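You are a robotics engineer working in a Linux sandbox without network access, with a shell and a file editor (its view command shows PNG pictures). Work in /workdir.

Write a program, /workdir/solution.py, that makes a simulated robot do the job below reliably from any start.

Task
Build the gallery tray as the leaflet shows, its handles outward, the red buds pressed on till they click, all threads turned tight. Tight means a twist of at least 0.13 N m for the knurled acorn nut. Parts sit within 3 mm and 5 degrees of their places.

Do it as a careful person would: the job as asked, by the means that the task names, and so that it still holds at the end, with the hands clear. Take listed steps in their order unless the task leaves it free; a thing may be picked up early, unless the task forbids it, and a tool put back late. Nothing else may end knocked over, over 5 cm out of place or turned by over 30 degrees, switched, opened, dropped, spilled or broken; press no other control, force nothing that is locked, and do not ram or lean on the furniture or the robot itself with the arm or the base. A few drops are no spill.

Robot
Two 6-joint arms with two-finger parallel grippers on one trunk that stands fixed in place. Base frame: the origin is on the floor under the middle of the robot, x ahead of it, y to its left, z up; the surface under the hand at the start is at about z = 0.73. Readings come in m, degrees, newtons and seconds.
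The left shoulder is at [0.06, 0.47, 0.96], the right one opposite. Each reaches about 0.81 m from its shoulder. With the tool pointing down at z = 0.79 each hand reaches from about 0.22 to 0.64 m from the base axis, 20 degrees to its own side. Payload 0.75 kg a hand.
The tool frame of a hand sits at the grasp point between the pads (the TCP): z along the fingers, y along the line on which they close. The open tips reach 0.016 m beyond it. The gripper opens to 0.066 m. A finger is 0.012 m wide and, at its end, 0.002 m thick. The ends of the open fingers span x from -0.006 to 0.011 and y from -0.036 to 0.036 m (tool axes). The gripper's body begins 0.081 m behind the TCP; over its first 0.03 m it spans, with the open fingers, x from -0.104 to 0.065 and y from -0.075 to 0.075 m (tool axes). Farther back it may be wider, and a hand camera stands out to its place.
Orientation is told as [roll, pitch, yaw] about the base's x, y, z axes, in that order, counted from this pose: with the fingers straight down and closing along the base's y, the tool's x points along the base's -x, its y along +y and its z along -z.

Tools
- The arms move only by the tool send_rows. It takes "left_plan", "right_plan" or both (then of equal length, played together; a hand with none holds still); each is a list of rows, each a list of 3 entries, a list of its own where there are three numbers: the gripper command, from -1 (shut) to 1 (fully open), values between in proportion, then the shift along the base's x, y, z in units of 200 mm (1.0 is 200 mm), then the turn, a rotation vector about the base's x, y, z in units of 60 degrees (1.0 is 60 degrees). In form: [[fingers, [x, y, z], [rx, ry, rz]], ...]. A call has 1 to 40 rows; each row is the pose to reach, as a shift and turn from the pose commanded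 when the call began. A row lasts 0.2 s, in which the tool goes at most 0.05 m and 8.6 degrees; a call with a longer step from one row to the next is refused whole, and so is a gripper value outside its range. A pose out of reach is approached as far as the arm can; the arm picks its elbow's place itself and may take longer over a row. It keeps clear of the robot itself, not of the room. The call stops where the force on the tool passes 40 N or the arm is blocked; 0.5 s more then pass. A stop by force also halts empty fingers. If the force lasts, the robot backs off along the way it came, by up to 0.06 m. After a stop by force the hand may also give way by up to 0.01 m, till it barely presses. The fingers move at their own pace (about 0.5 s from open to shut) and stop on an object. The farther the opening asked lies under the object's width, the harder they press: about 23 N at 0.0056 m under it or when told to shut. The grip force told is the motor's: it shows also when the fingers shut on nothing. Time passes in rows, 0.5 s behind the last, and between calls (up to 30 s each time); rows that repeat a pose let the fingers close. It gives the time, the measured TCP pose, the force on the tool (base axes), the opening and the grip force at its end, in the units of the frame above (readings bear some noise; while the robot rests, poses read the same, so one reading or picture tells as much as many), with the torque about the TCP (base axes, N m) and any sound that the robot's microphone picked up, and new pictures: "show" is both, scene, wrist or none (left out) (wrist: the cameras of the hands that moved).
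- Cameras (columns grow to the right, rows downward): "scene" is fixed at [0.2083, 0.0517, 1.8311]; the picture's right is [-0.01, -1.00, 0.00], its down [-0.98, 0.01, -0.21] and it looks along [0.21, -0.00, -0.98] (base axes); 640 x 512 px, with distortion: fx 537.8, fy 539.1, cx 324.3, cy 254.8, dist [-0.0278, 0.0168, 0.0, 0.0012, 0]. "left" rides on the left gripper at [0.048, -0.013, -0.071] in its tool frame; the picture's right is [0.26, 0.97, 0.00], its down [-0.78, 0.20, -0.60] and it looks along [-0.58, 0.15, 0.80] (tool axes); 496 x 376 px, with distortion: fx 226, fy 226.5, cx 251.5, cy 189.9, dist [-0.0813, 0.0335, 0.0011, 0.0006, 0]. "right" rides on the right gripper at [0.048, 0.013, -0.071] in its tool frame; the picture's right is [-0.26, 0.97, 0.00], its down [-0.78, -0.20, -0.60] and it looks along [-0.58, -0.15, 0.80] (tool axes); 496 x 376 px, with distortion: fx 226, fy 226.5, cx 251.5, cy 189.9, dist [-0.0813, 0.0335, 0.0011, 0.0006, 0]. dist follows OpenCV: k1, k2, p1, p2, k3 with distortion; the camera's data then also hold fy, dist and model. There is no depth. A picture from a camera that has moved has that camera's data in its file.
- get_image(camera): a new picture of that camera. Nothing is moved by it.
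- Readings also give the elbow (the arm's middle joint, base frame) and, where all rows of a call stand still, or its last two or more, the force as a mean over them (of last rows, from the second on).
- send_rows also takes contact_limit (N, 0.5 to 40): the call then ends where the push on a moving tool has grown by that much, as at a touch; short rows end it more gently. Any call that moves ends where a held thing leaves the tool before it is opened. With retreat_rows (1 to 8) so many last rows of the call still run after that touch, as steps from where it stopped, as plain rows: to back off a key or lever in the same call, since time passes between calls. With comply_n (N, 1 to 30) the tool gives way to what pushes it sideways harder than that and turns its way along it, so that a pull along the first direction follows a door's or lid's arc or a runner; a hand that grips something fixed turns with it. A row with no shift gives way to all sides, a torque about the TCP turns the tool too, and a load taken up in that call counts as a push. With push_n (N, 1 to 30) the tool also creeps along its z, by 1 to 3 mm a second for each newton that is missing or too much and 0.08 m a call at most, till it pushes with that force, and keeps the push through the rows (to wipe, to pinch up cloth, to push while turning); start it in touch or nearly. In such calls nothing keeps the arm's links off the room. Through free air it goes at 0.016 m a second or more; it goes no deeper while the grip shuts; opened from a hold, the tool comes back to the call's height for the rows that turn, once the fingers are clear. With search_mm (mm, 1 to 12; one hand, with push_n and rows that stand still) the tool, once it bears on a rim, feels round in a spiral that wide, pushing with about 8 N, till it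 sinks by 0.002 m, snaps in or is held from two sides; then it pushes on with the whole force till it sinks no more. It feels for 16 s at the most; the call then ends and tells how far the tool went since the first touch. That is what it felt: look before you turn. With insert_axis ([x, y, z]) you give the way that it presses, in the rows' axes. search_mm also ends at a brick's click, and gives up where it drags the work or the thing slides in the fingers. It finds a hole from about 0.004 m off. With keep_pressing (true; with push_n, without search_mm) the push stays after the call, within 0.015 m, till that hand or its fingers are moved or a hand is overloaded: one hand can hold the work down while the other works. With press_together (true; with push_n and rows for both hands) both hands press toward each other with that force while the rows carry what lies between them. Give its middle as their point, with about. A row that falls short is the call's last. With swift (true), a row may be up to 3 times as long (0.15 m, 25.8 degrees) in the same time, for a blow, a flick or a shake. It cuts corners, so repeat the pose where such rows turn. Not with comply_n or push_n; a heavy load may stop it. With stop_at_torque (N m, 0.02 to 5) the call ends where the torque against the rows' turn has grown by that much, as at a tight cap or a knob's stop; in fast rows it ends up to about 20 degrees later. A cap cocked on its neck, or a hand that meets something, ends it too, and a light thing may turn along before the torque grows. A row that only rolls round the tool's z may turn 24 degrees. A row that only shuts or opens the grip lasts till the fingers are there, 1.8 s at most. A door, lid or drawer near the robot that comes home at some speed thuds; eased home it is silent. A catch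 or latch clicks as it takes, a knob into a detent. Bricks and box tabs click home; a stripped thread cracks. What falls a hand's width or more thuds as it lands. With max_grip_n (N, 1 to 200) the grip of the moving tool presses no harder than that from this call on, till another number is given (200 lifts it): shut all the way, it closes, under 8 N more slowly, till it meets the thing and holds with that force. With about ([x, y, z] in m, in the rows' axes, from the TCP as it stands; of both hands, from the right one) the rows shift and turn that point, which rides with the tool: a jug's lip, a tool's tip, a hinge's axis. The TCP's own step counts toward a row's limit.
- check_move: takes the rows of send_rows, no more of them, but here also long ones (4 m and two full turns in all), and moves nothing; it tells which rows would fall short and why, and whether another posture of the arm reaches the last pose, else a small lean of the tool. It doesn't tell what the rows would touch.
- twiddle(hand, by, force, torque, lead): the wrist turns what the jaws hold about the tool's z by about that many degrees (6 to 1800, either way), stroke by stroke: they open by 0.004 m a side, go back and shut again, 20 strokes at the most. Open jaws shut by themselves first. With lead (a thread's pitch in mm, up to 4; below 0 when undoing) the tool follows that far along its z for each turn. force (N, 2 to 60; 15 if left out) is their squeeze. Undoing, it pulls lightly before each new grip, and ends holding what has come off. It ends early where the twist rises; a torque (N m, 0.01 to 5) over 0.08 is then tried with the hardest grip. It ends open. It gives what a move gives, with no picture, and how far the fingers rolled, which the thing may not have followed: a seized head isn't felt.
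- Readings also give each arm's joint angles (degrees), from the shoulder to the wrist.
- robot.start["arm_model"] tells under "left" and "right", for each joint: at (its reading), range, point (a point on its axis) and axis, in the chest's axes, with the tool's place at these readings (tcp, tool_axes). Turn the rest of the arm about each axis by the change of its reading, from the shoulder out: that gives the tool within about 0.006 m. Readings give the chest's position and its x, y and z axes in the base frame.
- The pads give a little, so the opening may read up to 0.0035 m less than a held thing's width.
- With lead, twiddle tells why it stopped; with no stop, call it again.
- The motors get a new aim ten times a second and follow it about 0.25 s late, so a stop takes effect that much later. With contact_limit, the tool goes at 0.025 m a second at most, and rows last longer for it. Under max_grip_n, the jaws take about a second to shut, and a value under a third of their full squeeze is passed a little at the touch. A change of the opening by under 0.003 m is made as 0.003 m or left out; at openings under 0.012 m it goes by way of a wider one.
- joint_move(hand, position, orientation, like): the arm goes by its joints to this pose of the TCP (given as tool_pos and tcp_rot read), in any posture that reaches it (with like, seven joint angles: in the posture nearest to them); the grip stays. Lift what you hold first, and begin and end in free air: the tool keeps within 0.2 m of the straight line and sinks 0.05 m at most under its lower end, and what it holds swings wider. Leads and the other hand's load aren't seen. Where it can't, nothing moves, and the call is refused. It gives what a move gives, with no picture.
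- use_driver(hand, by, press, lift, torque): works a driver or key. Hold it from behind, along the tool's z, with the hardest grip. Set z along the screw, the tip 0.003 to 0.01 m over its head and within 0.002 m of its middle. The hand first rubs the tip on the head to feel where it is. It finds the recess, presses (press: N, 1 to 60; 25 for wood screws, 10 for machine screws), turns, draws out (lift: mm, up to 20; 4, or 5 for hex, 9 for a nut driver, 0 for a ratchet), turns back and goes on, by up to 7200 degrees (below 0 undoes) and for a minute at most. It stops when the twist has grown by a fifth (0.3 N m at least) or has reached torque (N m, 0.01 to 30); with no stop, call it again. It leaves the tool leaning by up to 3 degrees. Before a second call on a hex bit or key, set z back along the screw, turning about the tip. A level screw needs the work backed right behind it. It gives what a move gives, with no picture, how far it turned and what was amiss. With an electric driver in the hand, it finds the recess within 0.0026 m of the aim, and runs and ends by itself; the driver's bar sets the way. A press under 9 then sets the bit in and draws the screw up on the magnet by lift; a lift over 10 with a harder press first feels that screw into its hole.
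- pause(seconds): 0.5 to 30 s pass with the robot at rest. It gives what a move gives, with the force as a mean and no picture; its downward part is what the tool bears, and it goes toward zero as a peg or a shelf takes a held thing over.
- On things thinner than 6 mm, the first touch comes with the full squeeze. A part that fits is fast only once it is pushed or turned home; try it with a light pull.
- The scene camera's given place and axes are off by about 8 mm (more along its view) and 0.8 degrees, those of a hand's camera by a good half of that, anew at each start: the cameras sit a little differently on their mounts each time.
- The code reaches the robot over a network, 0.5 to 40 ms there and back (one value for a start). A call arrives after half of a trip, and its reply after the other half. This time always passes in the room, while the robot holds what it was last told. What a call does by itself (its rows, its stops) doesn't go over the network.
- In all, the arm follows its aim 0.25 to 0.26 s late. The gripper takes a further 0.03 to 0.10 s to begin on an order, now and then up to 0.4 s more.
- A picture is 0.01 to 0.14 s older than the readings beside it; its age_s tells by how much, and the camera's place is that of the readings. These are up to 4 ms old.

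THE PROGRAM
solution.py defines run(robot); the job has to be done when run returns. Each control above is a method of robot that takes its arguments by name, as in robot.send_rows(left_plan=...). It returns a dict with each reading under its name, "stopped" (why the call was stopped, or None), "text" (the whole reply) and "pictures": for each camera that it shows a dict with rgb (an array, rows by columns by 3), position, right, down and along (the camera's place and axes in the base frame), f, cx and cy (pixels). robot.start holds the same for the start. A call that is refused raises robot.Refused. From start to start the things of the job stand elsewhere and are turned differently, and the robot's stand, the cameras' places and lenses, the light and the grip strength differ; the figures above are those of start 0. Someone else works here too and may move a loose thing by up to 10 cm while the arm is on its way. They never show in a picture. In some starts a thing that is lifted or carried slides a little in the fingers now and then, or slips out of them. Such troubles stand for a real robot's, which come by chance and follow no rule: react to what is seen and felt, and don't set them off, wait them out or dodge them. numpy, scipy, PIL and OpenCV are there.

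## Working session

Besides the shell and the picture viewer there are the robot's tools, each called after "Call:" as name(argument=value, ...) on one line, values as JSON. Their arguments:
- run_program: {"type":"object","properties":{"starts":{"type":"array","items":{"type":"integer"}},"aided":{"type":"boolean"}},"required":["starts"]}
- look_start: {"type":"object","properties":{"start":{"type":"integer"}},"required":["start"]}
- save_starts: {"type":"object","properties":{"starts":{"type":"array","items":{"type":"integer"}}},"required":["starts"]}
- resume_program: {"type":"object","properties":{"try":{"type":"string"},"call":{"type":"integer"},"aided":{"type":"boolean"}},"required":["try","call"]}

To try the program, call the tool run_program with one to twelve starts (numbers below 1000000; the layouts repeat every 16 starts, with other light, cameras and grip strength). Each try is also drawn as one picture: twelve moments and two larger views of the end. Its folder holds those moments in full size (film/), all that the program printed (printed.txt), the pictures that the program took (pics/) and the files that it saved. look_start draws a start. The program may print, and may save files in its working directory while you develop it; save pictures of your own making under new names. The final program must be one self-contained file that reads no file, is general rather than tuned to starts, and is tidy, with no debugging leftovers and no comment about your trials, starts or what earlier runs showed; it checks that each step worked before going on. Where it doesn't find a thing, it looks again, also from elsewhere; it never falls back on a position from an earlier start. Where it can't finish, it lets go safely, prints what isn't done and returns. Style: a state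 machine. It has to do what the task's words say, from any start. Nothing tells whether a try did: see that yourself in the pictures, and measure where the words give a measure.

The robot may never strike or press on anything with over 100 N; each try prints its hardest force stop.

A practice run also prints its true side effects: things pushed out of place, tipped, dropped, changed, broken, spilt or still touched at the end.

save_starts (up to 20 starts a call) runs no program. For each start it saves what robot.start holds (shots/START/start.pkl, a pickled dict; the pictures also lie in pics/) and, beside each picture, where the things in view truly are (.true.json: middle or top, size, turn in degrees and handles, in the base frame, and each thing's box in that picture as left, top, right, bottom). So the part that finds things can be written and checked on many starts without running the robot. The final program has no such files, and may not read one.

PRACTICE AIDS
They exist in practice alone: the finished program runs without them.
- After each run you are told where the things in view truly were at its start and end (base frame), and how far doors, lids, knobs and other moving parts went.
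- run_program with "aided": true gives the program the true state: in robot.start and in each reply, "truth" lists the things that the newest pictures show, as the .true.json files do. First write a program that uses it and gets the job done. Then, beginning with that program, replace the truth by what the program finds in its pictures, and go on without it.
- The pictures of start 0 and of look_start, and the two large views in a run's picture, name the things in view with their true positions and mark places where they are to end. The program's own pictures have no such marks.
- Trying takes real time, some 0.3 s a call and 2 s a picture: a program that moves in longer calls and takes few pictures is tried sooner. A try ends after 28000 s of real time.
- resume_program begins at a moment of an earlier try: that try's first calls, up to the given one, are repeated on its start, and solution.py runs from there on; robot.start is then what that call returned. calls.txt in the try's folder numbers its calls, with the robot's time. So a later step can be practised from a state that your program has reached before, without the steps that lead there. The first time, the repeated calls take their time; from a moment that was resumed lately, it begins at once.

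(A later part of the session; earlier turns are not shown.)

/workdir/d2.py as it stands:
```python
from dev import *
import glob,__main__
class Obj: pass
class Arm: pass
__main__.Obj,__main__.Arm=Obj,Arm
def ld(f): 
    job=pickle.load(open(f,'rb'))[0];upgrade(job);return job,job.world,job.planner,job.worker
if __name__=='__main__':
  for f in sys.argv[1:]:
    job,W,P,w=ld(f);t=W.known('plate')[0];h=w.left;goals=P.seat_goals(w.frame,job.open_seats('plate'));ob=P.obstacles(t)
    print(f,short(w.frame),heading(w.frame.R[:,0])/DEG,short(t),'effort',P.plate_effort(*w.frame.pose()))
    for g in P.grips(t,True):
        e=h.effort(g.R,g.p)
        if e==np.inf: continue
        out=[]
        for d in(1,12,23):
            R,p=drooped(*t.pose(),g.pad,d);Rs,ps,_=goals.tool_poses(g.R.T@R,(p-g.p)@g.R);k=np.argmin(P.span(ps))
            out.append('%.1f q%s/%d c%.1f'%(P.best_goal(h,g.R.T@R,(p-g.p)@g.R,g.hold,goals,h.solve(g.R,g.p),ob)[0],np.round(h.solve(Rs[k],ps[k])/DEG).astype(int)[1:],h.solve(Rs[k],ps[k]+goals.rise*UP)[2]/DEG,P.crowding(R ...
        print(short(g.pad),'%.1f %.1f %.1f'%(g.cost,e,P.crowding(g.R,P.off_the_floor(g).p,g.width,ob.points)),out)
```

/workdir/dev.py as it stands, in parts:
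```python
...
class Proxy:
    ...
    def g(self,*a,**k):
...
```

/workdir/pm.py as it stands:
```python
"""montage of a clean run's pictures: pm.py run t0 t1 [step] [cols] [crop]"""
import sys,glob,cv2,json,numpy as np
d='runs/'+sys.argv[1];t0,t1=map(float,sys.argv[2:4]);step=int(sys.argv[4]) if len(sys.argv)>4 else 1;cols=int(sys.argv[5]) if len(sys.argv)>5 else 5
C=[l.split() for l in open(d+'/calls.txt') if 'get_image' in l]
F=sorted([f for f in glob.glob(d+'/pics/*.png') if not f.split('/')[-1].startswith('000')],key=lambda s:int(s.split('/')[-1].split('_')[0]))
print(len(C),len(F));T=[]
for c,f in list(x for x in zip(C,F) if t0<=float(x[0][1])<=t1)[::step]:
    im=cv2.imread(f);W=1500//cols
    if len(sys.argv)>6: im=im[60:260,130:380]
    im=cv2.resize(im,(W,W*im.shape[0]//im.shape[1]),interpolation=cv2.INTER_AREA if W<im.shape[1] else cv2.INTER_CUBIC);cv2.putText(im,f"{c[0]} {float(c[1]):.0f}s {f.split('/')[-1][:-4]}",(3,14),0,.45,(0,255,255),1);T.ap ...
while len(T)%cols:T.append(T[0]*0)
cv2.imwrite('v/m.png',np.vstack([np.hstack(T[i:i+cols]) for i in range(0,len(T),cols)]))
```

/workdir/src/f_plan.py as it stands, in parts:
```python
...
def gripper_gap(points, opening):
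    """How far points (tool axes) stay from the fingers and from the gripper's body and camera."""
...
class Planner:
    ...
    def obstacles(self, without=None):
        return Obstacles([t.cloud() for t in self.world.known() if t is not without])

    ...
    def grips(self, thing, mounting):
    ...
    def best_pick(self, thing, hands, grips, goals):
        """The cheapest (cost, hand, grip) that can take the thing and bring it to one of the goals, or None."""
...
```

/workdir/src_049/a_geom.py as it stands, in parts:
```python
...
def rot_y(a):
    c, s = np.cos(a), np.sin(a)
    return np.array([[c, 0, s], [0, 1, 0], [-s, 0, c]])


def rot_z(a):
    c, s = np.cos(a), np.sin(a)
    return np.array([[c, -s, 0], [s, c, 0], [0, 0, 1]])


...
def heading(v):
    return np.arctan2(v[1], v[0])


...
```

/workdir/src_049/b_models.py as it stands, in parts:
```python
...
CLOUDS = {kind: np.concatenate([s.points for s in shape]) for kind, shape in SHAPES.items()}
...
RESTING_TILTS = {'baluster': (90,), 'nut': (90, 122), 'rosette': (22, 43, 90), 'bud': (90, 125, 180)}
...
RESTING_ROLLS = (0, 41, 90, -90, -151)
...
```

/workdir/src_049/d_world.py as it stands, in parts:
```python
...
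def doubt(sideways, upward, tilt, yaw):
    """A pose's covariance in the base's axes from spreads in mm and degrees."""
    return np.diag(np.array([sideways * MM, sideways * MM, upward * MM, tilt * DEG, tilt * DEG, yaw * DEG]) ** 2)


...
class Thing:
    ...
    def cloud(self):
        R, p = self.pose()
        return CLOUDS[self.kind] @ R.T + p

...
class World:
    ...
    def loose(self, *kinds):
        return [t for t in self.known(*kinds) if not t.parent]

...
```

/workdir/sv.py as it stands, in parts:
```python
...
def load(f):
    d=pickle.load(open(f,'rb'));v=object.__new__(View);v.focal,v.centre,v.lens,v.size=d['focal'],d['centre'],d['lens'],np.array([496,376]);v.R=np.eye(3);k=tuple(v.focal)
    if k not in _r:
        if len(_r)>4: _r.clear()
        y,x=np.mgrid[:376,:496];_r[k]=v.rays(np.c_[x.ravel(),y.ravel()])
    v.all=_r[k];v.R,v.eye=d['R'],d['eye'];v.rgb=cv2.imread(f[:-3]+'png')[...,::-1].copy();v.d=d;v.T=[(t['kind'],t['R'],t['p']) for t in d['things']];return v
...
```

View /workdir/v/m.png

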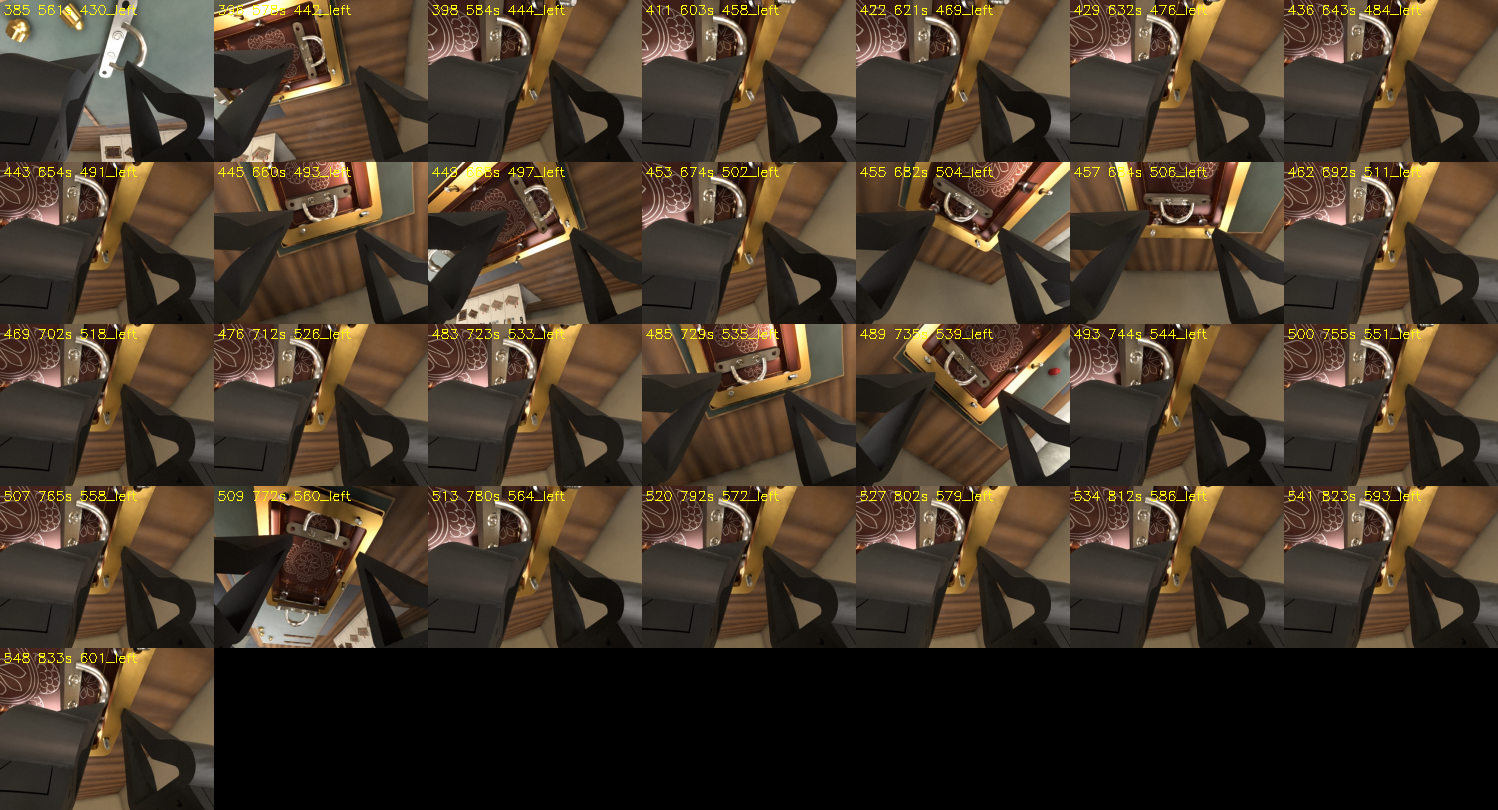

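```bash
cd /workdir; cat inj.py; cat mock.py; ls runs/042_start68/ck | head -80 | tr '\n' ' '; grep "=====" runs/042_start68/trace.txt | tr '\n' ' '
```

```text
import sys,json,os,subprocess,re
n=sys.argv[1];c=int([l for l in open(f'mk/{n}/trace0.txt') if '===== nut' in l][0].split()[0])
inj='''
F=m.get('frame')
for o,(x,y,a) in zip([o for o in m.T if o.kind=='nut'],%s):
    o.R=rot_z(a*DEG)@rot_y(90*DEG);o.p=F.p+F.R@np.array([x,y,24.2])*MM-(o.R@MIDDLE['nut'])*[1,1,0]-UP*(CLOUDS['nut']@o.R[2]).min()
'''%sys.argv[2]
os.environ['CFG']=json.dumps(dict(resume=f'/workdir/mk/{n}/ck0/{c:04d}.pkl',inject=inj,until=['rosette'],steps=0,setbacks=12));os.system(f'python mock.py {n} 2>&1 | cut -c1-160')
"""kinematic stand-in for the simulator"""
import dev,core,sys,os,pickle,types
from dev import *
from scipy.spatial import cKDTree
MOUNT={s:(camera_pose(dict(right=[.26*g,.97,0],down=[-.78,.2*g,-.6],along=[-.58,.15*g,.8],position=[0,0,0]))[0],np.array([.048,-.013*g,-.071])) for s,g in(('left',1),('right',-1))}
class Seg:
    def __call__(s,rgb):
        L=rgb[...,0];o=np.zeros((188,248,23),'f4')
        for c in np.unique(L): o[...,c]=9*cv2.GaussianBlur(cv2.resize((L==c).astype('f4'),(248,188),interpolation=cv2.INTER_AREA),(0,0),.4)
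        return o-np.arange(23,dtype='f4')*1e-4
core.Segmenter=Seg
class Obj:
    def __init__(s,kind,R,p): s.kind,s.R,s.p,s.by,s.on,s.turned,s.snap=kind,R,p,None,None,0,False
    def cloud(s): return CLOUDS[s.kind]@s.R.T+s.p
class Arm:
    chain,inverse=Hand.chain,Hand.inverse
class Mock:
    Refused=type('Refused',(Exception,),{})
    def __init__(s,n,seed=0):
        s.rng=np.random.default_rng(seed);O=pickle.load(open('/workdir/v/off.pkl','rb'));s.T=[Obj(*x) for x in pickle.load(open('/workdir/v/lay.pkl','rb'))[n]];s.A={};s.t=0;s.told=set();s.heard='';s.weak=(n+seed)%3/2
        for h,g in(('left',-1),('right',1)):
            a=s.A[h]=Arm();a.side,a.sign,a.shoulder=h,g,np.array([.06,-g*.47,.96]);a.off,a.he=O[16+(n+seed)%16,h];a.cmd=DOWN,np.array([.35,-g*.16,1.]);a.q=a.inverse(*a.cmd);a.op=.066;a.held=None;a.tw=0
        s.start=dict(s.reply(),pictures={h:s.picture(h) for h in s.A})
    def dump(s): return s.T,s.A,s.t
    def true(s,a): R,p=a.chain(a.q+a.off[:6])[:2];return R,p+a.off[6:]
    def reply(s,stop=None):
        r=dict(t=s.t,stopped=stop,text=s.heard);s.heard=''
        for h,a in s.A.items():
            R,p=a.chain(a.q)[:2];r.update({h+'_tool_pos':p.round(4),h+'_tcp_rot':Rotation.from_matrix(R@DOWN).as_euler('xyz',degrees=True).round(1),h+'_force':[0,0,0],h+'_wrist_torque':-R[:,2]*a.tw,h+'_opening':a.op,h+'_joint angles':np.insert(a.q/DEG,2,0).round(1)})
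        return r
    def picture(s,h):
        a=s.A[h];R,p=a.chain(a.q)[:2];Rc,pc=R@MOUNT[h][0],p+R@MOUNT[h][1];pic=dict(position=pc,right=Rc[:,0],down=Rc[:,1],along=Rc[:,2],f=226.,fy=226.5,cx=251.5,cy=189.9,dist=np.array([-.0813,.0335,.0011,.0006,0]))
        if not hasattr(s,'rays'):
            v=types.SimpleNamespace(focal=[226,226.5],centre=[251.5,189.9],lens=pic['dist'],R=np.eye(3));y,x=np.mgrid[:376,:496];s.rays=View.rays(v,np.c_[x.ravel(),y.ravel()])
        R,p=s.true(a);M=[(o.kind,o.R,o.p) for o in s.T]+[('finger+',R,p+R[:,1]*a.op/2),('finger-',R,p-R[:,1]*a.op/2)]
        L=cast(M,p+R@a.he[1],s.rays@(R@a.he[0]).T)[1].reshape(376,496).astype('u1');return dict(pic,rgb=np.dstack([L,L*11,L*50]))
    def get_image(s,camera):
        s.t+=.3;return dict(pictures={camera:s.picture(camera)},truth=[dict(name=NAME[o.kind],centre=o.p+o.R@((CLOUDS[o.kind].min(0)+CLOUDS[o.kind].max(0))/2),tilt=tilt_of(o.R)/DEG) for o in s.T[1:]])
    def joint_move(s,hand,position,orientation,like):
        a=s.A[hand];a.cmd=Rotation.from_euler('xyz',orientation,degrees=True).as_matrix()@DOWN,np.array(position);q=a.inverse(*a.cmd);a.sag=np.array([0,.15,-.1,0,.1,0])*DEG;sag,play=Hand.slackness(a,q);a.q=np.clip(a.q,q+sag-play*.92,q+sag+play*.92);s.t+=1;return s.reply()
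    def get(s,k): return next(o for o in s.T if o.kind==k)
    def say(s,key,*a):
        if key not in s.told: s.told.add(key);dev.PX.log('MOCK',*a);print('  MOCK',dev.PX.n,*a)
    def floor(s,p): m=s.T[0];return np.where((abs((p-m.p)@m.R)[...,:2]<BOARD).all(-1),.74,.73)
    def stack(s,k):
        return 22+sum({'plate':2.2,'baluster':29.9,'rail':8,'handle':8,'rosette':8}.get(o.kind,0) for o in s.T if o.on is not None and k in o.on and not o.by)
    def studs(s,o):
        F=s.get('frame');H={'plate':STUDS,'rail':STUDS,'handle':[(0,45),(0,-45)]}.get(o.kind,[(0,0)]);H=np.c_[H,np.zeros(len(H))]*MM
        if o.kind in('baluster','rosette') and o.R[2,2]<0: H[:,2]=HEIGHT[o.kind]
        h=(H@o.R.T+o.p-F.p)@F.R/MM;d=np.linalg.norm(h[:,None,:2]-np.array(STUDS),axis=2);return d.argmin(1),d.min(1),h[:,2]
    def block(s,a):
        """how far the held thing must be raised"""
        o=a.held
        if o.kind!='frame':
            k,d,z=s.studs(o);top=np.where(k<4,78,75.6)
            if o.on is None and d.max()<(8 if o.kind in RADIUS else 12):
                if (z>top-.1).all(): return 0
                if d.max()>1.1: return (top-z).max()*MM
                o.on=set(k);dev.PX.log('MOCK on',d.round(2))
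            if o.on is not None:
                if (z>top+1).all(): o.on=None;return 0
                low=max(s.stack(j) for j in k)
                if o.kind=='nut': low=76-min(o.turned/360,6)
                if o.kind=='bud' and not o.snap:
                    if z[0]<top[0]-14: o.snap=True;s.heard='heard: snap'
                    else: low=top[0]-3
                return max((low-z).max(),0)*MM
        c=o.cloud();return max((s.floor(c)-c[:,2]).max()-.0005,0)
    def carry(s,a):
        o=a.held;R,p=s.true(a);old=o.R,o.p;o.R,o.p=R@o.own[0],p+R@o.own[1]
        if o.kind in DROOP and o.droop<(full:=np.interp(s.weak,[0,1],DROOP[o.kind])*DEG):
            pad=p+R@TIP;want=np.clip((pad[2]-o.z0)/.15,0,full)
            if want>o.droop: S=turn(unit(np.cross(UP,o.p-pad))*(want-o.droop));o.droop=want;o.R,o.p=S@o.R,pad+S@(o.p-pad);o.own=R.T@o.R,(o.p-p)@R
            if o.kind=='plate': a.op=.0023+o.droop/DEG/5.6e3
    def fingers(s,a,g):
        want=(g+1)/2*.066;R,p=s.true(a)
        if a.held and want>a.op:
            o=a.held;a.held=o.by=None;F=s.get('frame')
            if o.on is not None:
                k,d,z=s.studs(o);on=o.on;o.on=None;low=max(s.stack(j) for j in k);o.on=on
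                if o.kind in('nut','bud'): low=z[0]
                if z.min()-low>6: s.say((id(o),'fall'),o.kind,'slides down',z.min()-low)
                if o.kind in RADIUS: o.R,o.p=F.R,F.p+F.R@[*STUDS[k[0]],low]*MM
                else: o.R=F.R if F.R[:,0]@o.R[:,0]>0 else F.R@rot_z(np.pi);o.p=F.p+F.R@[*np.mean([STUDS[j] for j in k],0),low]*MM
            elif not o.pinned:
                c=o.cloud();gap=(c[:,2]-s.floor(c)).min();mid=o.p+o.R[:,2]*HEIGHT.get(o.kind,0)/2;t=tilt_of(o.R)/DEG
                if gap>.006: s.say((id(o),'drop',dev.PX.n),o.kind,'DROPPED',gap)
                if o.kind in RADIUS and 35<t<145: z=unit(o.R[:,2]*[1,1,0]);o.R=swing(o.R[:,2],z)@o.R;o.p=np.r_[mid[:2],s.floor(mid)+RADIUS[o.kind]]-z*HEIGHT[o.kind]/2
                elif o.kind in RADIUS: o.R,o.p=np.eye(3),np.r_[mid[:2],s.floor(mid)]
                else: o.R=rot_z(heading(o.R[:,0]));o.p=np.r_[o.p[:2],s.floor(o.p)]
        if not a.held and want<a.op:
            for o in s.T[1:][::-1]:
                c=(o.cloud()-p)@R
                if o.kind=='plate': c=c[CLOUDS['plate'][:,2]>.003]
                c=c[(abs(c[:,0]-.004)<.008)&(abs(c[:,2]-.003)<.013)&(abs(c[:,1])<a.op/2)]
                if len(c) and np.ptp(c[:,1])>max(want,.0015):
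                    a.held,o.by,a.op=o,a.side,np.ptp(c[:,1])-.0003*(o.kind!='plate');o.pinned=o.on is not None;o.droop,o.z0=(np.arcsin(abs(R[:,1]@o.R[:,2])) if o.kind=='plate' else 0),(p+R@TIP)[2]
                    if not o.pinned: o.p=o.p-R[:,1]*(c[:,1].min()+c[:,1].max())/2
                    o.own=R.T@o.R,(o.p-p)@R;return
        if not a.held: a.op=want
    def send_rows(s,stop_at_torque=None,**k):
        (h,rows),=k.items();a=s.A[h[:-5]];R0,p0=a.cmd;stop=None
        if not 1<=len(rows)<=40: raise s.Refused('rows')
        P=[a.cmd]+[(turn(np.array(r[2])*60*DEG)@R0,p0+np.array(r[1])*.2) for r in rows]
        for (Ra,pa),(Rb,pb) in zip(P,P[1:]):
            w=turn_of(Ra.T@Rb)
            if norm(pa-pb)>.05 or norm(w)>(24 if norm(w[:2])<1e-3 and norm(pa-pb)<1e-5 else 8.6)*DEG: raise s.Refused(f'step {norm(pa-pb)} {w/DEG}')
        for r,(R,p) in zip(rows,P[1:]):
            s.t+=.2;a.cmd=R,p;s.fingers(a,r[0]);q=a.inverse(R,p);q[5]+=2*np.pi*np.round((a.q[5]-q[5])/2/np.pi)
            if np.isnan(q).any() or (q<LOWEST-11*DEG).any() or (q>HIGHEST+2.5*DEG).any(): s.say(('lim',dev.PX.n),'joint limit',q/DEG)
            if abs(q-a.q).max()>30*DEG: s.say(('jump',dev.PX.n),'joint jump',(q-a.q)/DEG,a.q/DEG)
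            a.sag=np.array([0,.15,-.1,0,.1,0])*DEG;sag,play=Hand.slackness(a,q);play*=.92;q=q+sag;old=s.true(a);q6=a.q[5];a.q=np.clip(a.q,q-play,q+play);o=a.held;a.tw=.1*np.sign(q6-a.q[5])
            if o and o.kind=='nut' and o.on is not None:
                o.turned+=(q6-a.q[5])/DEG;a.tw+=np.clip((o.turned-2160)*.009,0,.27)
                if o.pinned: F=s.get('frame');o.p=o.p+UP*((76-min(o.turned/360,6))*MM+F.p[2]-o.p[2])
                if stop_at_torque and a.tw>.1+stop_at_torque: stop='torque';a.cmd=a.chain(a.q)[:2];break
            if o and o.pinned and o.kind=='plate':
                R1,p1=s.true(a);S=rot_z(turn_of(R1@old[0].T)[2])
                for x in(o,s.get('frame')): x.R,x.p=S@x.R,(p1+S@(x.p-old[1]))*[1,1,0]+x.p[2]*UP
            elif o and not o.pinned:
                s.carry(a);up=s.block(a)
                if up>0: R1,p1=a.chain(a.q)[:2];q6=a.q[5];a.q=a.inverse(R1,p1+up*UP);a.q[5]=q6;s.carry(a)
            R1,p1=s.true(a);C=gripper_corners(a.op)@R1.T+p1
            if (C[:,2]-s.floor(C)).min()<-.002: s.say(('floor',dev.PX.n),'hand in floor',(C[:,2]-s.floor(C)).min())
            b=s.A['left' if a.side=='right' else 'right'];R2,p2=s.true(b)
            if norm(p1-R1[:,2]*.1-p2+R2[:,2]*.1)<.2: s.say(('arms',dev.PX.n),'hands close',norm(p1-R1[:,2]*.1-p2+R2[:,2]*.1))
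            for x in s.T[1:]:
                if x is o or norm(x.p-p1)>.35: continue
                c=x.cloud()[CLOUDS[x.kind][:,2]>.003*(x.kind=='plate')-1e-6];g=gripper_gap((c-p1)@R1,a.op)
                if g<-.001 and not(o and o.on is not None and x.kind=='frame' and g>(-.015 if o.kind=='plate' else -.003)): s.say(('hit',id(x),dev.PX.n),a.side,'hits',x.kind,round(g*1e3,1))
                if x.kind=='bud' and x.on is not None and not x.snap and g<-.004: x.snap=True;s.heard='heard: snap'
                if o and o.on is None and x.kind!='frame' and norm(x.p-o.p)<.3 and cKDTree(c).query(o.cloud(),distance_upper_bound=.0008)[0].min()<1: s.say(('hit2',id(x),dev.PX.n),o.kind,'touches',x.kind)
        s.t+=.5;return s.reply(stop)
if __name__=='__main__':
    cfg=json.loads(os.environ.get('CFG','{}'));cfg.setdefault('snap',0);cfg.setdefault('setbacks',6)
    for a in sys.argv[1:]:
        n=int(a);os.makedirs(f'/workdir/mk/{n}',exist_ok=True);os.chdir(f'/workdir/mk/{n}');print('#',n,flush=True);m=Mock(n%16+16,n//32)
        if cfg.get('resume'): m.T,m.A,m.t=pickle.load(open(cfg['resume'],'rb'))[1]
        else: os.system('rm -rf ck snap')
        if cfg.get('inject'): exec(cfg['inject'])
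        dev.run(m,cfg);print([o.kind for o in m.T[2:] if o.on is None or o.kind=='nut' and o.turned<2175 or o.kind=='bud' and not o.snap],flush=True)
0000.pkl 0028.pkl 0070.pkl 0092.pkl 0115.pkl 0139.pkl 0161.pkl 0182.pkl 0207.pkl 0232.pkl 0247.pkl 0260.pkl 0278.pkl 0310.pkl 0351.pkl 0368.pkl 0393.pkl 0408.pkl 0504.pkl 0519.pkl 0625.pkl 0640.pkl 0745.pkl 0759.pkl 0797.pkl 0812.pkl 0829.pkl 0845.pkl 0862.pkl 0878.pkl 0893.pkl 0908.pkl 0924.pkl 0939.pkl 0956.pkl 0972.pkl 0989.pkl 1005.pkl 1021.pkl 1037.pkl 1053.pkl 1068.pkl 1083.pkl 1101.pkl 1116.pkl 1133.pkl 1148.pkl 1164.pkl 1183.pkl 1201.pkl 1217.pkl 1232.pkl 1248.pkl 1263.pkl 1279.pkl 1295.pkl 1310.pkl 1327.pkl 1342.pkl 1359.pkl 1377.pkl 1393.pkl 1409.pkl 1425.pkl 1441.pkl 1456.pkl 1471.pkl    0    0.0 ===== survey   28   41.2 ===== make_room   28   41.2 ===== plate   70   98.6 ===== draw   92  134.3 ===== draw   92  134.3 ===== baluster  115  161.2 ===== baluster  139  188.5 ===== baluster  161  216.3 ===== baluster  182  245.9 ===== baluster  207  280.5 ===== baluster  232  312.2 ===== baluster  232  312.2 ===== rail  247  336.6 ===== rail  260  362.9 ===== rail  278  395.6 ===== rail  310  436.8 ===== rail  310  436.8 ===== handle  351  482.7 ===== handle  368  513.8 ===== handle  393  549.2 ===== handle  393  549.2 ===== nut  408  583.9 ===== nut  504  717.1 ===== nut  519  747.4 ===== nut  625  892.8 ===== nut  640  924.4 ===== nut  745 1065.8 ===== nut  759 1094.0 ===== nut  797 1151.1 ===== nut  812 1167.2 ===== nut  829 1185.0 ===== nut  845 1202.0 ===== nut  862 1220.8 ===== nut  878 1238.0 ===== nut  893 1253.9 ===== nut  908 1271.3 ===== nut  924 1288.4 ===== nut  939 1304.2 ===== nut  956 1322.0 ===== nut  972 1338.9 ===== nut  989 1357.4 ===== nut 1005 1374.5 ===== nut 1021 1391.9 ===== nut 1037 1409.3 =====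 nut 1053 1426.5 ===== nut 1068 1443.2 ===== nut 1083 1459.6 ===== nut 1101 1478.8 ===== nut 1116 1495.5 ===== nut 1133 1514.1 ===== nut 1148 1530.6 ===== nut 1164 1548.3 ===== nut 1183 1568.4 ===== nut 1201 1588.0 ===== nut 1217 1605.3 ===== nut 1232 1621.9 ===== nut 1248 1639.7 ===== nut 1263 1656.6 ===== nut 1279 1674.0 ===== nut 1295 1691.9 ===== nut 1310 1708.6 ===== nut 1327 1727.4 ===== nut 1342 1744.1 ===== nut 1359 1762.6 ===== nut 1377 1782.1 ===== nut 1393 1799.5 ===== nut 1409 1817.3 ===== nut 1425 1835.5 ===== nut 1441 1853.3 ===== nut 1456 1870.6 ===== nut 1471 1887.7 ===== nut 
```

```bash
cd /workdir; cat src/b_models.py | head -130; cat > d6.py <<'EOF'
"""which poses of a part fallen into the tray can be picked"""
from d2 import *
from scipy.spatial import cKDTree
job,W,P,w=ld('runs/042_start68/ck/0310.pkl');h=w.left;F=w.frame
kind=sys.argv[1];N=int(sys.argv[2]);rng=np.random.default_rng(1)
t=W.loose(kind)[0];ob=P.obstacles(t);tree=cKDTree(ob.points[ob.points[:,2]>F.p[2]+.0255]);res=[]
while len(res)<N:
    if kind=='handle': roll=rng.choice(RESTING_ROLLS);R=rot_z(rng.choice([0,180,90,270,rng.uniform(0,360),rng.uniform(0,360)])*DEG)@rot_y(roll*DEG)
    else: roll=rng.choice([0,*RESTING_TILTS[kind]]);R=rot_z(rng.uniform(0,360)*DEG)@rot_y(roll*DEG)
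    c=CLOUDS[kind]@R.T;p=np.r_[rng.uniform(-.13,.13),rng.uniform(-.09,.09),.0242-c[:,2].min()]
    if (abs(c+p)[:,:2].max(0)>(.129,.089)).any(): continue
    t.put(F.R@R,F.p+F.R@p,doubt(1,1,1,1));d=tree.query(t.cloud())[0].min()
    if d<.0012: continue
    plan=P.best_pick(t,[h],P.grips(t,False),None)
    gap=None
    if plan: g=plan[2];gap=round(gripper_gap((ob.points-g.p)@g.R,g.width)*1e3,1)
    res.append((gap,roll,np.round(p[:2]*1e3),round(heading(R[:,0])/DEG),round(d*1e3),plan and round(float(plan[0]),1)))
    if gap is None or gap<.5: print(res[-1])
print(kind,'none',sum(r[0] is None for r in res),'tight',sum(r[0] is not None and r[0]<.5 for r in res),'of',N)
EOF
python d6.py handle 80
```

```text
# ---------------------------------------------------------------- the parts' shapes

(OTHER, FINGER, MAT, FRAME_TOP, FRAME_SIDE, STUD, FLOOR, RIM, RAIL_TOP, RAIL_SIDE, HANDLE_TOP, HANDLE_SIDE, LOOP,
 BALUSTER_SIDE, BALUSTER_END, ROSETTE_FACE, ROSETTE_SIDE, NUT_SIDE, NUT_BASE, NUT_DOME, BUD_SIDE, BUD_BASE,
 HOLE) = range(23)


class Surface:
    """A skin of quads over rows of points (mm), with a picture class for each band between two rows."""

    def __init__(self, rows, classes, spacing=3.):
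        rows = np.array(rows, float) * MM
        bands, around = rows.shape[0] - 1, rows.shape[1]
        ahead = np.roll(rows, -1, 1)
        self.quads = np.stack([rows[:-1], ahead[:-1], ahead[1:], rows[1:]], 2).reshape(-1, 4, 3)
        self.normals = unit(np.cross(self.quads[:, 2] - self.quads[:, 0], self.quads[:, 3] - self.quads[:, 1]))
        self.offsets = (self.normals * self.quads.mean(1)).sum(1)
        self.classes = np.repeat(np.broadcast_to(classes, bands), around)
        self.centre = (rows.min((0, 1)) + rows.max((0, 1))) / 2
        self.radius = np.linalg.norm(rows - self.centre, axis=2).max()
        face = np.arange(bands * around).reshape(bands, around)
        rim = np.pad(face, ((1, 1), (0, 0)), constant_values=-1)
        sides = np.c_[np.r_[rim[:-1].ravel(), face.ravel()], np.r_[rim[1:].ravel(), np.roll(face, 1, 1).ravel()]]
        starts = np.r_[rows.reshape(-1, 3), rows[:-1].reshape(-1, 3)]
        spans = np.r_[ahead.reshape(-1, 3), rows[1:].reshape(-1, 3)] - starts
        pieces = np.ceil(np.linalg.norm(spans, axis=1) / (spacing * MM) - 1e-6).astype(int)
        edge = np.repeat(np.arange(len(spans)), pieces)
        rank = np.arange(len(edge)) - np.repeat(np.cumsum(pieces) - pieces, pieces)
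        self.spans = spans[edge] / pieces[edge, None]
        self.points = starts[edge] + self.spans * (rank[:, None] + .5)
        self.sides = sides[edge]

    def outline(self, eye):
        """Which edge pieces are a silhouette or a border between classes from this eye."""
        shown = np.r_[np.where(self.normals @ eye > self.offsets + 1e-7, self.classes, -1), -1][self.sides]
        return shown[:, 0] != shown[:, 1]

    def cast(self, eye, rays):
        """The rays that meet the surface, with the distance and the class of each."""
        to = self.centre - eye
        reach = to @ to - self.radius ** 2
        near = np.flatnonzero(rays @ to > np.sqrt(reach)) if reach > 0 else np.arange(len(rays))
        height = self.offsets - self.normals @ eye
        front = np.flatnonzero(height < -1e-7)
        if not len(near) or not len(front):
            return near[:0], np.zeros(0), near[:0]
        corners = self.quads[front] - eye
        walls = np.cross(corners, np.roll(corners, -1, 1)).astype('f4')
        picked = rays[near].astype('f4')
        inside = picked @ walls[:, 0].T <= 1e-12
        for k in (1, 2, 3):
            inside &= picked @ walls[:, k].T <= 1e-12
        ray, face = np.nonzero(inside)
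        ray, face = near[ray], front[face]
        distance = height[face] / np.minimum((rays[ray] * self.normals[face]).sum(1), -1e-9)
        order = np.argsort(-distance)
        return ray[order], distance[order], self.classes[face[order]]


def lathe(profile, classes, at=(0, 0), around=24):
    """A solid of revolution from (radius, height) pairs that run from below, round the outside, to the top."""
    angles = np.arange(around) * 2 * np.pi / around
    grow = 1 + (1 - np.cos(np.pi / around)) * 2 / 3
    return Surface([np.c_[at[0] + grow * r * np.cos(angles), at[1] + grow * r * np.sin(angles), np.full(around, z)]
                    for r, z in profile], classes)


def hole(radius, height, at=(0, 0), down=False):
    return lathe([(0, height - .05), (radius, height - .05)] if down else [(radius, height + .05), (0, height + .05)],
                 HOLE, at, 12)


def slab(profile, classes, spacing=3.):
    """The like of a lathe for rounded oblongs: (half length, half width, corner radius, height)."""
    quarter = np.repeat(np.arange(4), 5)
    angles = (quarter + np.tile(np.linspace(0, 1, 5), 4)) * np.pi / 2
    sx, sy = np.array([1, -1, -1, 1])[quarter], np.array([1, 1, -1, -1])[quarter]
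    return Surface([np.c_[sx * (a - r) + r * np.cos(angles), sy * (b - r) + r * np.sin(angles), np.full(20, z)]
                    for a, b, r, z in profile], classes, spacing)


def band(outer, inner, low, high, side, top):
    return slab([(*outer, low), (*outer, high), (*inner, high), (*inner, low)], [side, top, side])


def tube(path, radii):
    path = np.array(path, float)
    along = unit(np.gradient(path, axis=0))
    across = unit(np.cross(along[0], along[len(path) // 2]))
    angles = np.arange(10)[:, None] * np.pi / 5
    return Surface([p + r * (np.cos(angles) * across + np.sin(angles) * np.cross(t, across))
                    for p, t, r in zip(path, along, radii)], LOOP)


def finger(side):
    sections = (-25, -15.7, 17, 4.1, 19.9), (16.2, -.72, 9.1, 0, 2.05), (16.2, 4, 4, 1, 1)
    rows = [[(x, side * y, z) for x, y in ((far, pad), (near, pad), (near, back), (far, back))][::-side]
            for z, far, near, pad, back in sections]
    return Surface([r[::-1] for r in rows], FINGER, 2.)


CORNER_STUDS = [(112, 45), (-112, 45), (-112, -45), (112, -45)]
MIDDLE_STUDS = [(0, 72), (0, -72)]
STUDS = CORNER_STUDS + MIDDLE_STUDS
HALF_LOOP = [(2.2, 26.9, 6.6), (16.3, 25.7, 15.4), (26.9, 19.2, 23.1), (32.1, 11.3, 26.1)]
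LOOP_APEX = (34.6, 0, 27.5)
HALF_BALUSTER = [(0, 0), (8.58, 0), (8.58, 2.5), (5.67, 5.2), (7.64, 10)]
SHAPES = {
    'mat': [slab([(435.4, 160.3, .1, 0), (0, 0, 0, 0)], MAT, 6.)],
    'frame': [band((120.2, 80.2, 12.3), (103.8, 63.8, 5.8), 14.5, 22, FRAME_SIDE, FRAME_TOP)]
    + [lathe([(2.7, 22), (2.7, 66.2), (2.93, 66.5), (2.93, 76.8), (2, 78), (0, 78)], STUD, at, 12)
       for at in CORNER_STUDS]
    + [lathe([(2.6, 22), (2.6, 74.4), (1.5, 75.6), (0, 75.6)], STUD, at, 12) for at in MIDDLE_STUDS]
    + [lathe([(4.7, 0), (8.2, 3), (9.4, 6), (8.2, 9), (5.7, 14.5)], FRAME_SIDE, (x, y), 12)
       for x in (109, -109) for y in (69, -69)],
    'plate': [slab([(132.6, 92.5, 4.9, 0), (132.6, 92.5, 4.9, 14), (130.5, 90.4, 2.8, 14), (130.5, 90.4, 2.8, 2.5),
                    (0, 0, 0, 2.5)], [RIM, RIM, RIM, FLOOR])] + [hole(3.5, 2.5, at) for at in STUDS],
    'rail': [band((124.85, 79.1, 10.5), (104.4, 64.5, 5), 0, 8, RAIL_SIDE, RAIL_TOP)]
    + [hole(3.4, 8, at) for at in STUDS],
    'handle': [slab([(0, 0, 0, 0), (9.6, 55.1, 8, 0), (9.6, 55.1, 8, 8), (0, 0, 0, 8)],
                    [HANDLE_TOP, HANDLE_SIDE, HANDLE_TOP]),
               tube(HALF_LOOP + [LOOP_APEX] + [(x, -y, z) for x, y, z in HALF_LOOP[::-1]],
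                    [2.9, 3.4, 3.5, 3.9, 4.5, 3.9, 3.5, 3.4, 2.9])]
    + [hole(3.5, z, (0, y), down=not z) for y in (45, -45) for z in (0, 8)],
    'baluster': [lathe(HALF_BALUSTER + [(7.9, 15)] + [(r, 30 - z) for r, z in HALF_BALUSTER[::-1]],
                       [BALUSTER_END] + [BALUSTER_SIDE] * 8 + [BALUSTER_END]), hole(3.9, 30), hole(3.9, 0, down=True)],
    'rosette': [lathe([(0, 0), (11.8, 0), (11.8, 8), (0, 8)], [ROSETTE_FACE, ROSETTE_SIDE, ROSETTE_FACE]),
                hole(3.9, 8), hole(3.9, 0, down=True)],
(None, np.int64(41), array([-35.,  -9.]), -90, 19, None)
(np.float64(0.4), np.int64(-151), array([-38.,   8.]), -90, 20, 2.6)
(None, np.int64(41), array([-47.,  35.]), 90, 3, None)
(np.float64(-0.9), np.int64(41), array([-24.,  -3.]), -90, 18, 4.0)
(None, np.int64(41), array([-51.,  -7.]), -90, 12, None)
(None, np.int64(41), array([74.,  8.]), 0, 6, None)
(None, np.int64(41), array([-10.,  10.]), 90, 7, None)
handle none 5 tight 2 of 80
```

```bash
cd /workdir; for k in nut baluster rosette; do python d6.py $k 40 | tail -8; done; rm -f v/m.png; python pm.py 049_start183 690 935 1 7
```

```text
(np.float64(-2.1), np.int64(90), array([-20.,  59.]), 112, 6, 5.1)
(np.float64(-1.9), np.int64(90), array([100.,  29.]), -62, 5, 6.2)
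(np.float64(-0.6), np.int64(122), array([ 85., -60.]), -157, 3, 11.8)
(np.float64(-0.5), np.int64(0), array([-102.,   24.]), 152, 5, 4.2)
(np.float64(0.1), np.int64(0), array([-62.,  63.]), 0, 6, 4.3)
nut none 0 tight 5 of 40
(np.float64(-1.7), np.int64(90), array([-80., -75.]), -71, 3, 10.1)
(np.float64(-2.7), np.int64(22), array([100.,  29.]), -62, 2, 7.3)
(np.float64(-2.1), np.int64(90), array([ 85., -60.]), 23, 7, 7.4)
(np.float64(-1.0), np.int64(0), array([-102.,   24.]), 152, 3, 4.1)
(None, np.int64(22), array([-63., -77.]), 88, 3, None)
(np.float64(-2.7), np.int64(90), array([ 51., -67.]), -85, 7, 8.2)
(np.float64(0.1), np.int64(0), array([-62.,  63.]), 0, 17, 4.6)
rosette none 1 tight 7 of 40
280 280Traceback (most recent call last):
  File "/workdir/d6.py", line 6, in <module>
    t=W.loose(kind)[0];ob=P.obstacles(t);tree=cKDTree(ob.points[ob.points[:,2]>F.p[2]+.0255]);res=[]
      ~~~~~~~~~~~~~^^^
IndexError: list index out of range
```

View /workdir/v/m.png

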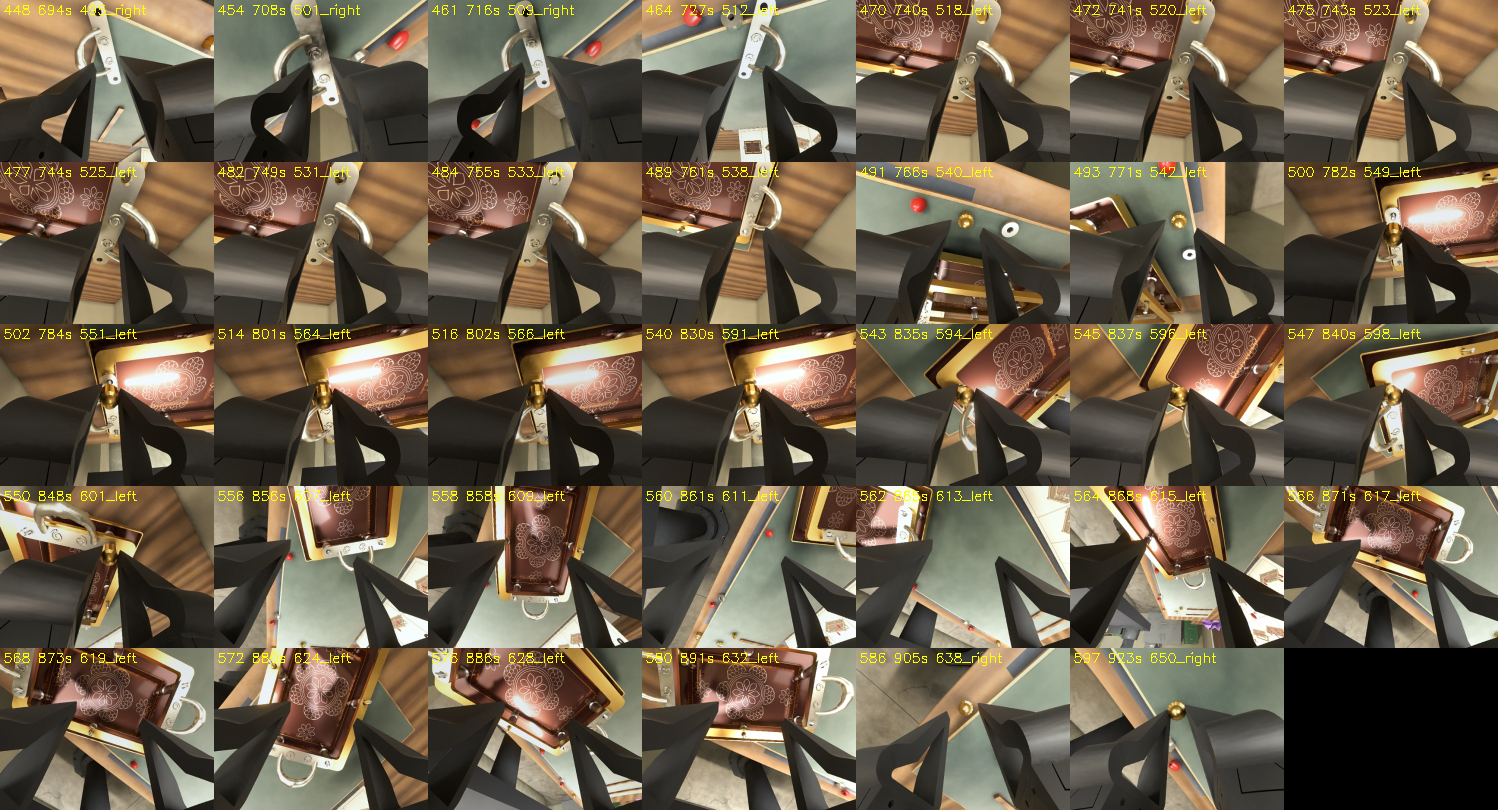

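```bash
cd /workdir; python - <<'EOF'
import json,numpy as np
for n in (549,551,564,566,591,594,596,598):
    d=json.load(open(f'runs/049_start183/pics/{n}_left.json'));print(n,np.round(d['position'],4),np.round(d['along'],3))
EOF
sed -n 498,542p runs/049_start183/calls.txt | awk '{printf "%s %s %s | ", $1,$2,substr($4,1,4)}'; echo; ls runs/049_start98/film runs/049_start98 | head -40; sed -n 1100,1160p runs/049_start98/calls.txt | awk '{printf "%s %s %s | ", $1,$2,substr($4,1,4)}'
```

```text
549 [0.6179 0.4456 0.934 ] [-0.611  0.114 -0.783]
551 [0.618  0.4459 0.9189] [-0.61   0.111 -0.784]
564 [0.6141 0.4424 0.9162] [-0.64   0.119 -0.759]
566 [0.6154 0.4432 0.914 ] [-0.623  0.111 -0.774]
591 [0.6164 0.4408 0.9223] [-0.63   0.115 -0.768]
594 [0.5276 0.3422 0.9655] [-0.415  0.203 -0.887]
596 [0.4688 0.3995 0.9654] [-0.417  0.188 -0.889]
598 [0.6347 0.3166 0.9657] [-0.416  0.196 -0.888]
498 777.5 send | 499 782.5 send | 500 782.5 get_ | 501 784.0 send | 502 784.0 get_ | 503 785.4 send | 504 786.4 send | 505 787.7 send | 506 788.6 send | 507 789.5 send | 508 790.4 send | 509 791.7 send | 510 797.5 send | 511 798.8 send | 512 800.1 send | 513 800.9 join | 514 800.9 get_ | 515 802.2 send | 516 802.2 get_ | 517 803.8 send | 518 805.0 send | 519 806.1 send | 520 807.0 send | 521 807.9 send | 522 808.9 send | 523 809.8 send | 524 810.7 send | 525 811.8 send | 526 812.7 send | 527 813.5 join | 528 814.4 send | 529 815.3 send | 530 816.2 send | 531 817.1 send | 532 818.1 send | 533 819.0 send | 534 819.9 send | 535 821.2 send | 536 826.9 send | 537 828.3 send | 538 829.7 send | 539 830.4 join | 540 830.4 get_ | 541 832.3 send | 542 834.6 send | 
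runs/049_start98:
calls.txt
film
film.png
pics
printed.txt
solution.py

runs/049_start98/film:
00_0s.png
01_56s.png
02_111s.png
03_182s.png
04_286s.png
05_450s.png
06_726s.png
07_896s.png
08_1109s.png
09_1367s.png
10_1689s.png
11_2039s.png
1100 1618.9 send | 1101 1619.8 send | 1102 1620.9 send | 1103 1621.8 send | 1104 1628.7 send | 1105 1631.4 send | 1106 1631.4 get_ | 1107 1632.6 send | 1108 1633.9 send | 1109 1635.5 send | 1110 1636.4 send | 1111 1637.9 send | 1112 1643.1 send | 1113 1643.1 get_ | 1114 1644.3 send | 1115 1645.6 send | 1116 1646.5 send | 1117 1647.5 send | 1118 1648.6 send | 1119 1649.5 send | 1120 1650.4 send | 1121 1655.0 send | 1122 1655.0 get_ | 1123 1656.7 send | 1124 1656.7 get_ | 1125 1658.2 send | 1126 1659.2 send | 1127 1660.7 send | 1128 1661.6 send | 1129 1662.5 send | 1130 1664.0 send | 1131 1665.7 send | 1132 1667.8 send | 1133 1668.6 send | 1134 1669.8 send | 1135 1671.3 send | 1136 1671.3 get_ | 1137 1672.6 send | 1138 1673.5 send | 1139 1674.5 send | 1140 1675.4 send | 1141 1676.9 send | 1142 1678.6 send | 1143 1680.9 send | 1144 1683.8 send | 1145 1685.1 send | 1146 1686.0 send | 1147 1687.6 send | 1148 1687.6 get_ | 1149 1689.1 send | 1150 1690.0 send | 1151 1691.5 send | 1152 1693.2 send | 1153 1695.6 send | 1154 1698.5 send | 1155 1700.0 send | 1156 1700.9 send | 1157 1702.4 send | 1158 1702.4 get_ | 1159 1704.0 send | 1160 1705.6 send | 
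```

```bash
cd /workdir; rm -f v/m.png; python pm.py 049_start98 1590 1720 1 5 crop; python - <<'EOF'
import cv2
a=cv2.imread('v/m.png');b=cv2.imread('runs/049_start98/film.png');print(a.shape,b.shape)
cv2.imwrite('v/m2.png',b[b.shape[0]*3//5:])
EOF
```

```text
233 233
(720, 1500, 3) (1000, 1280, 3)
```

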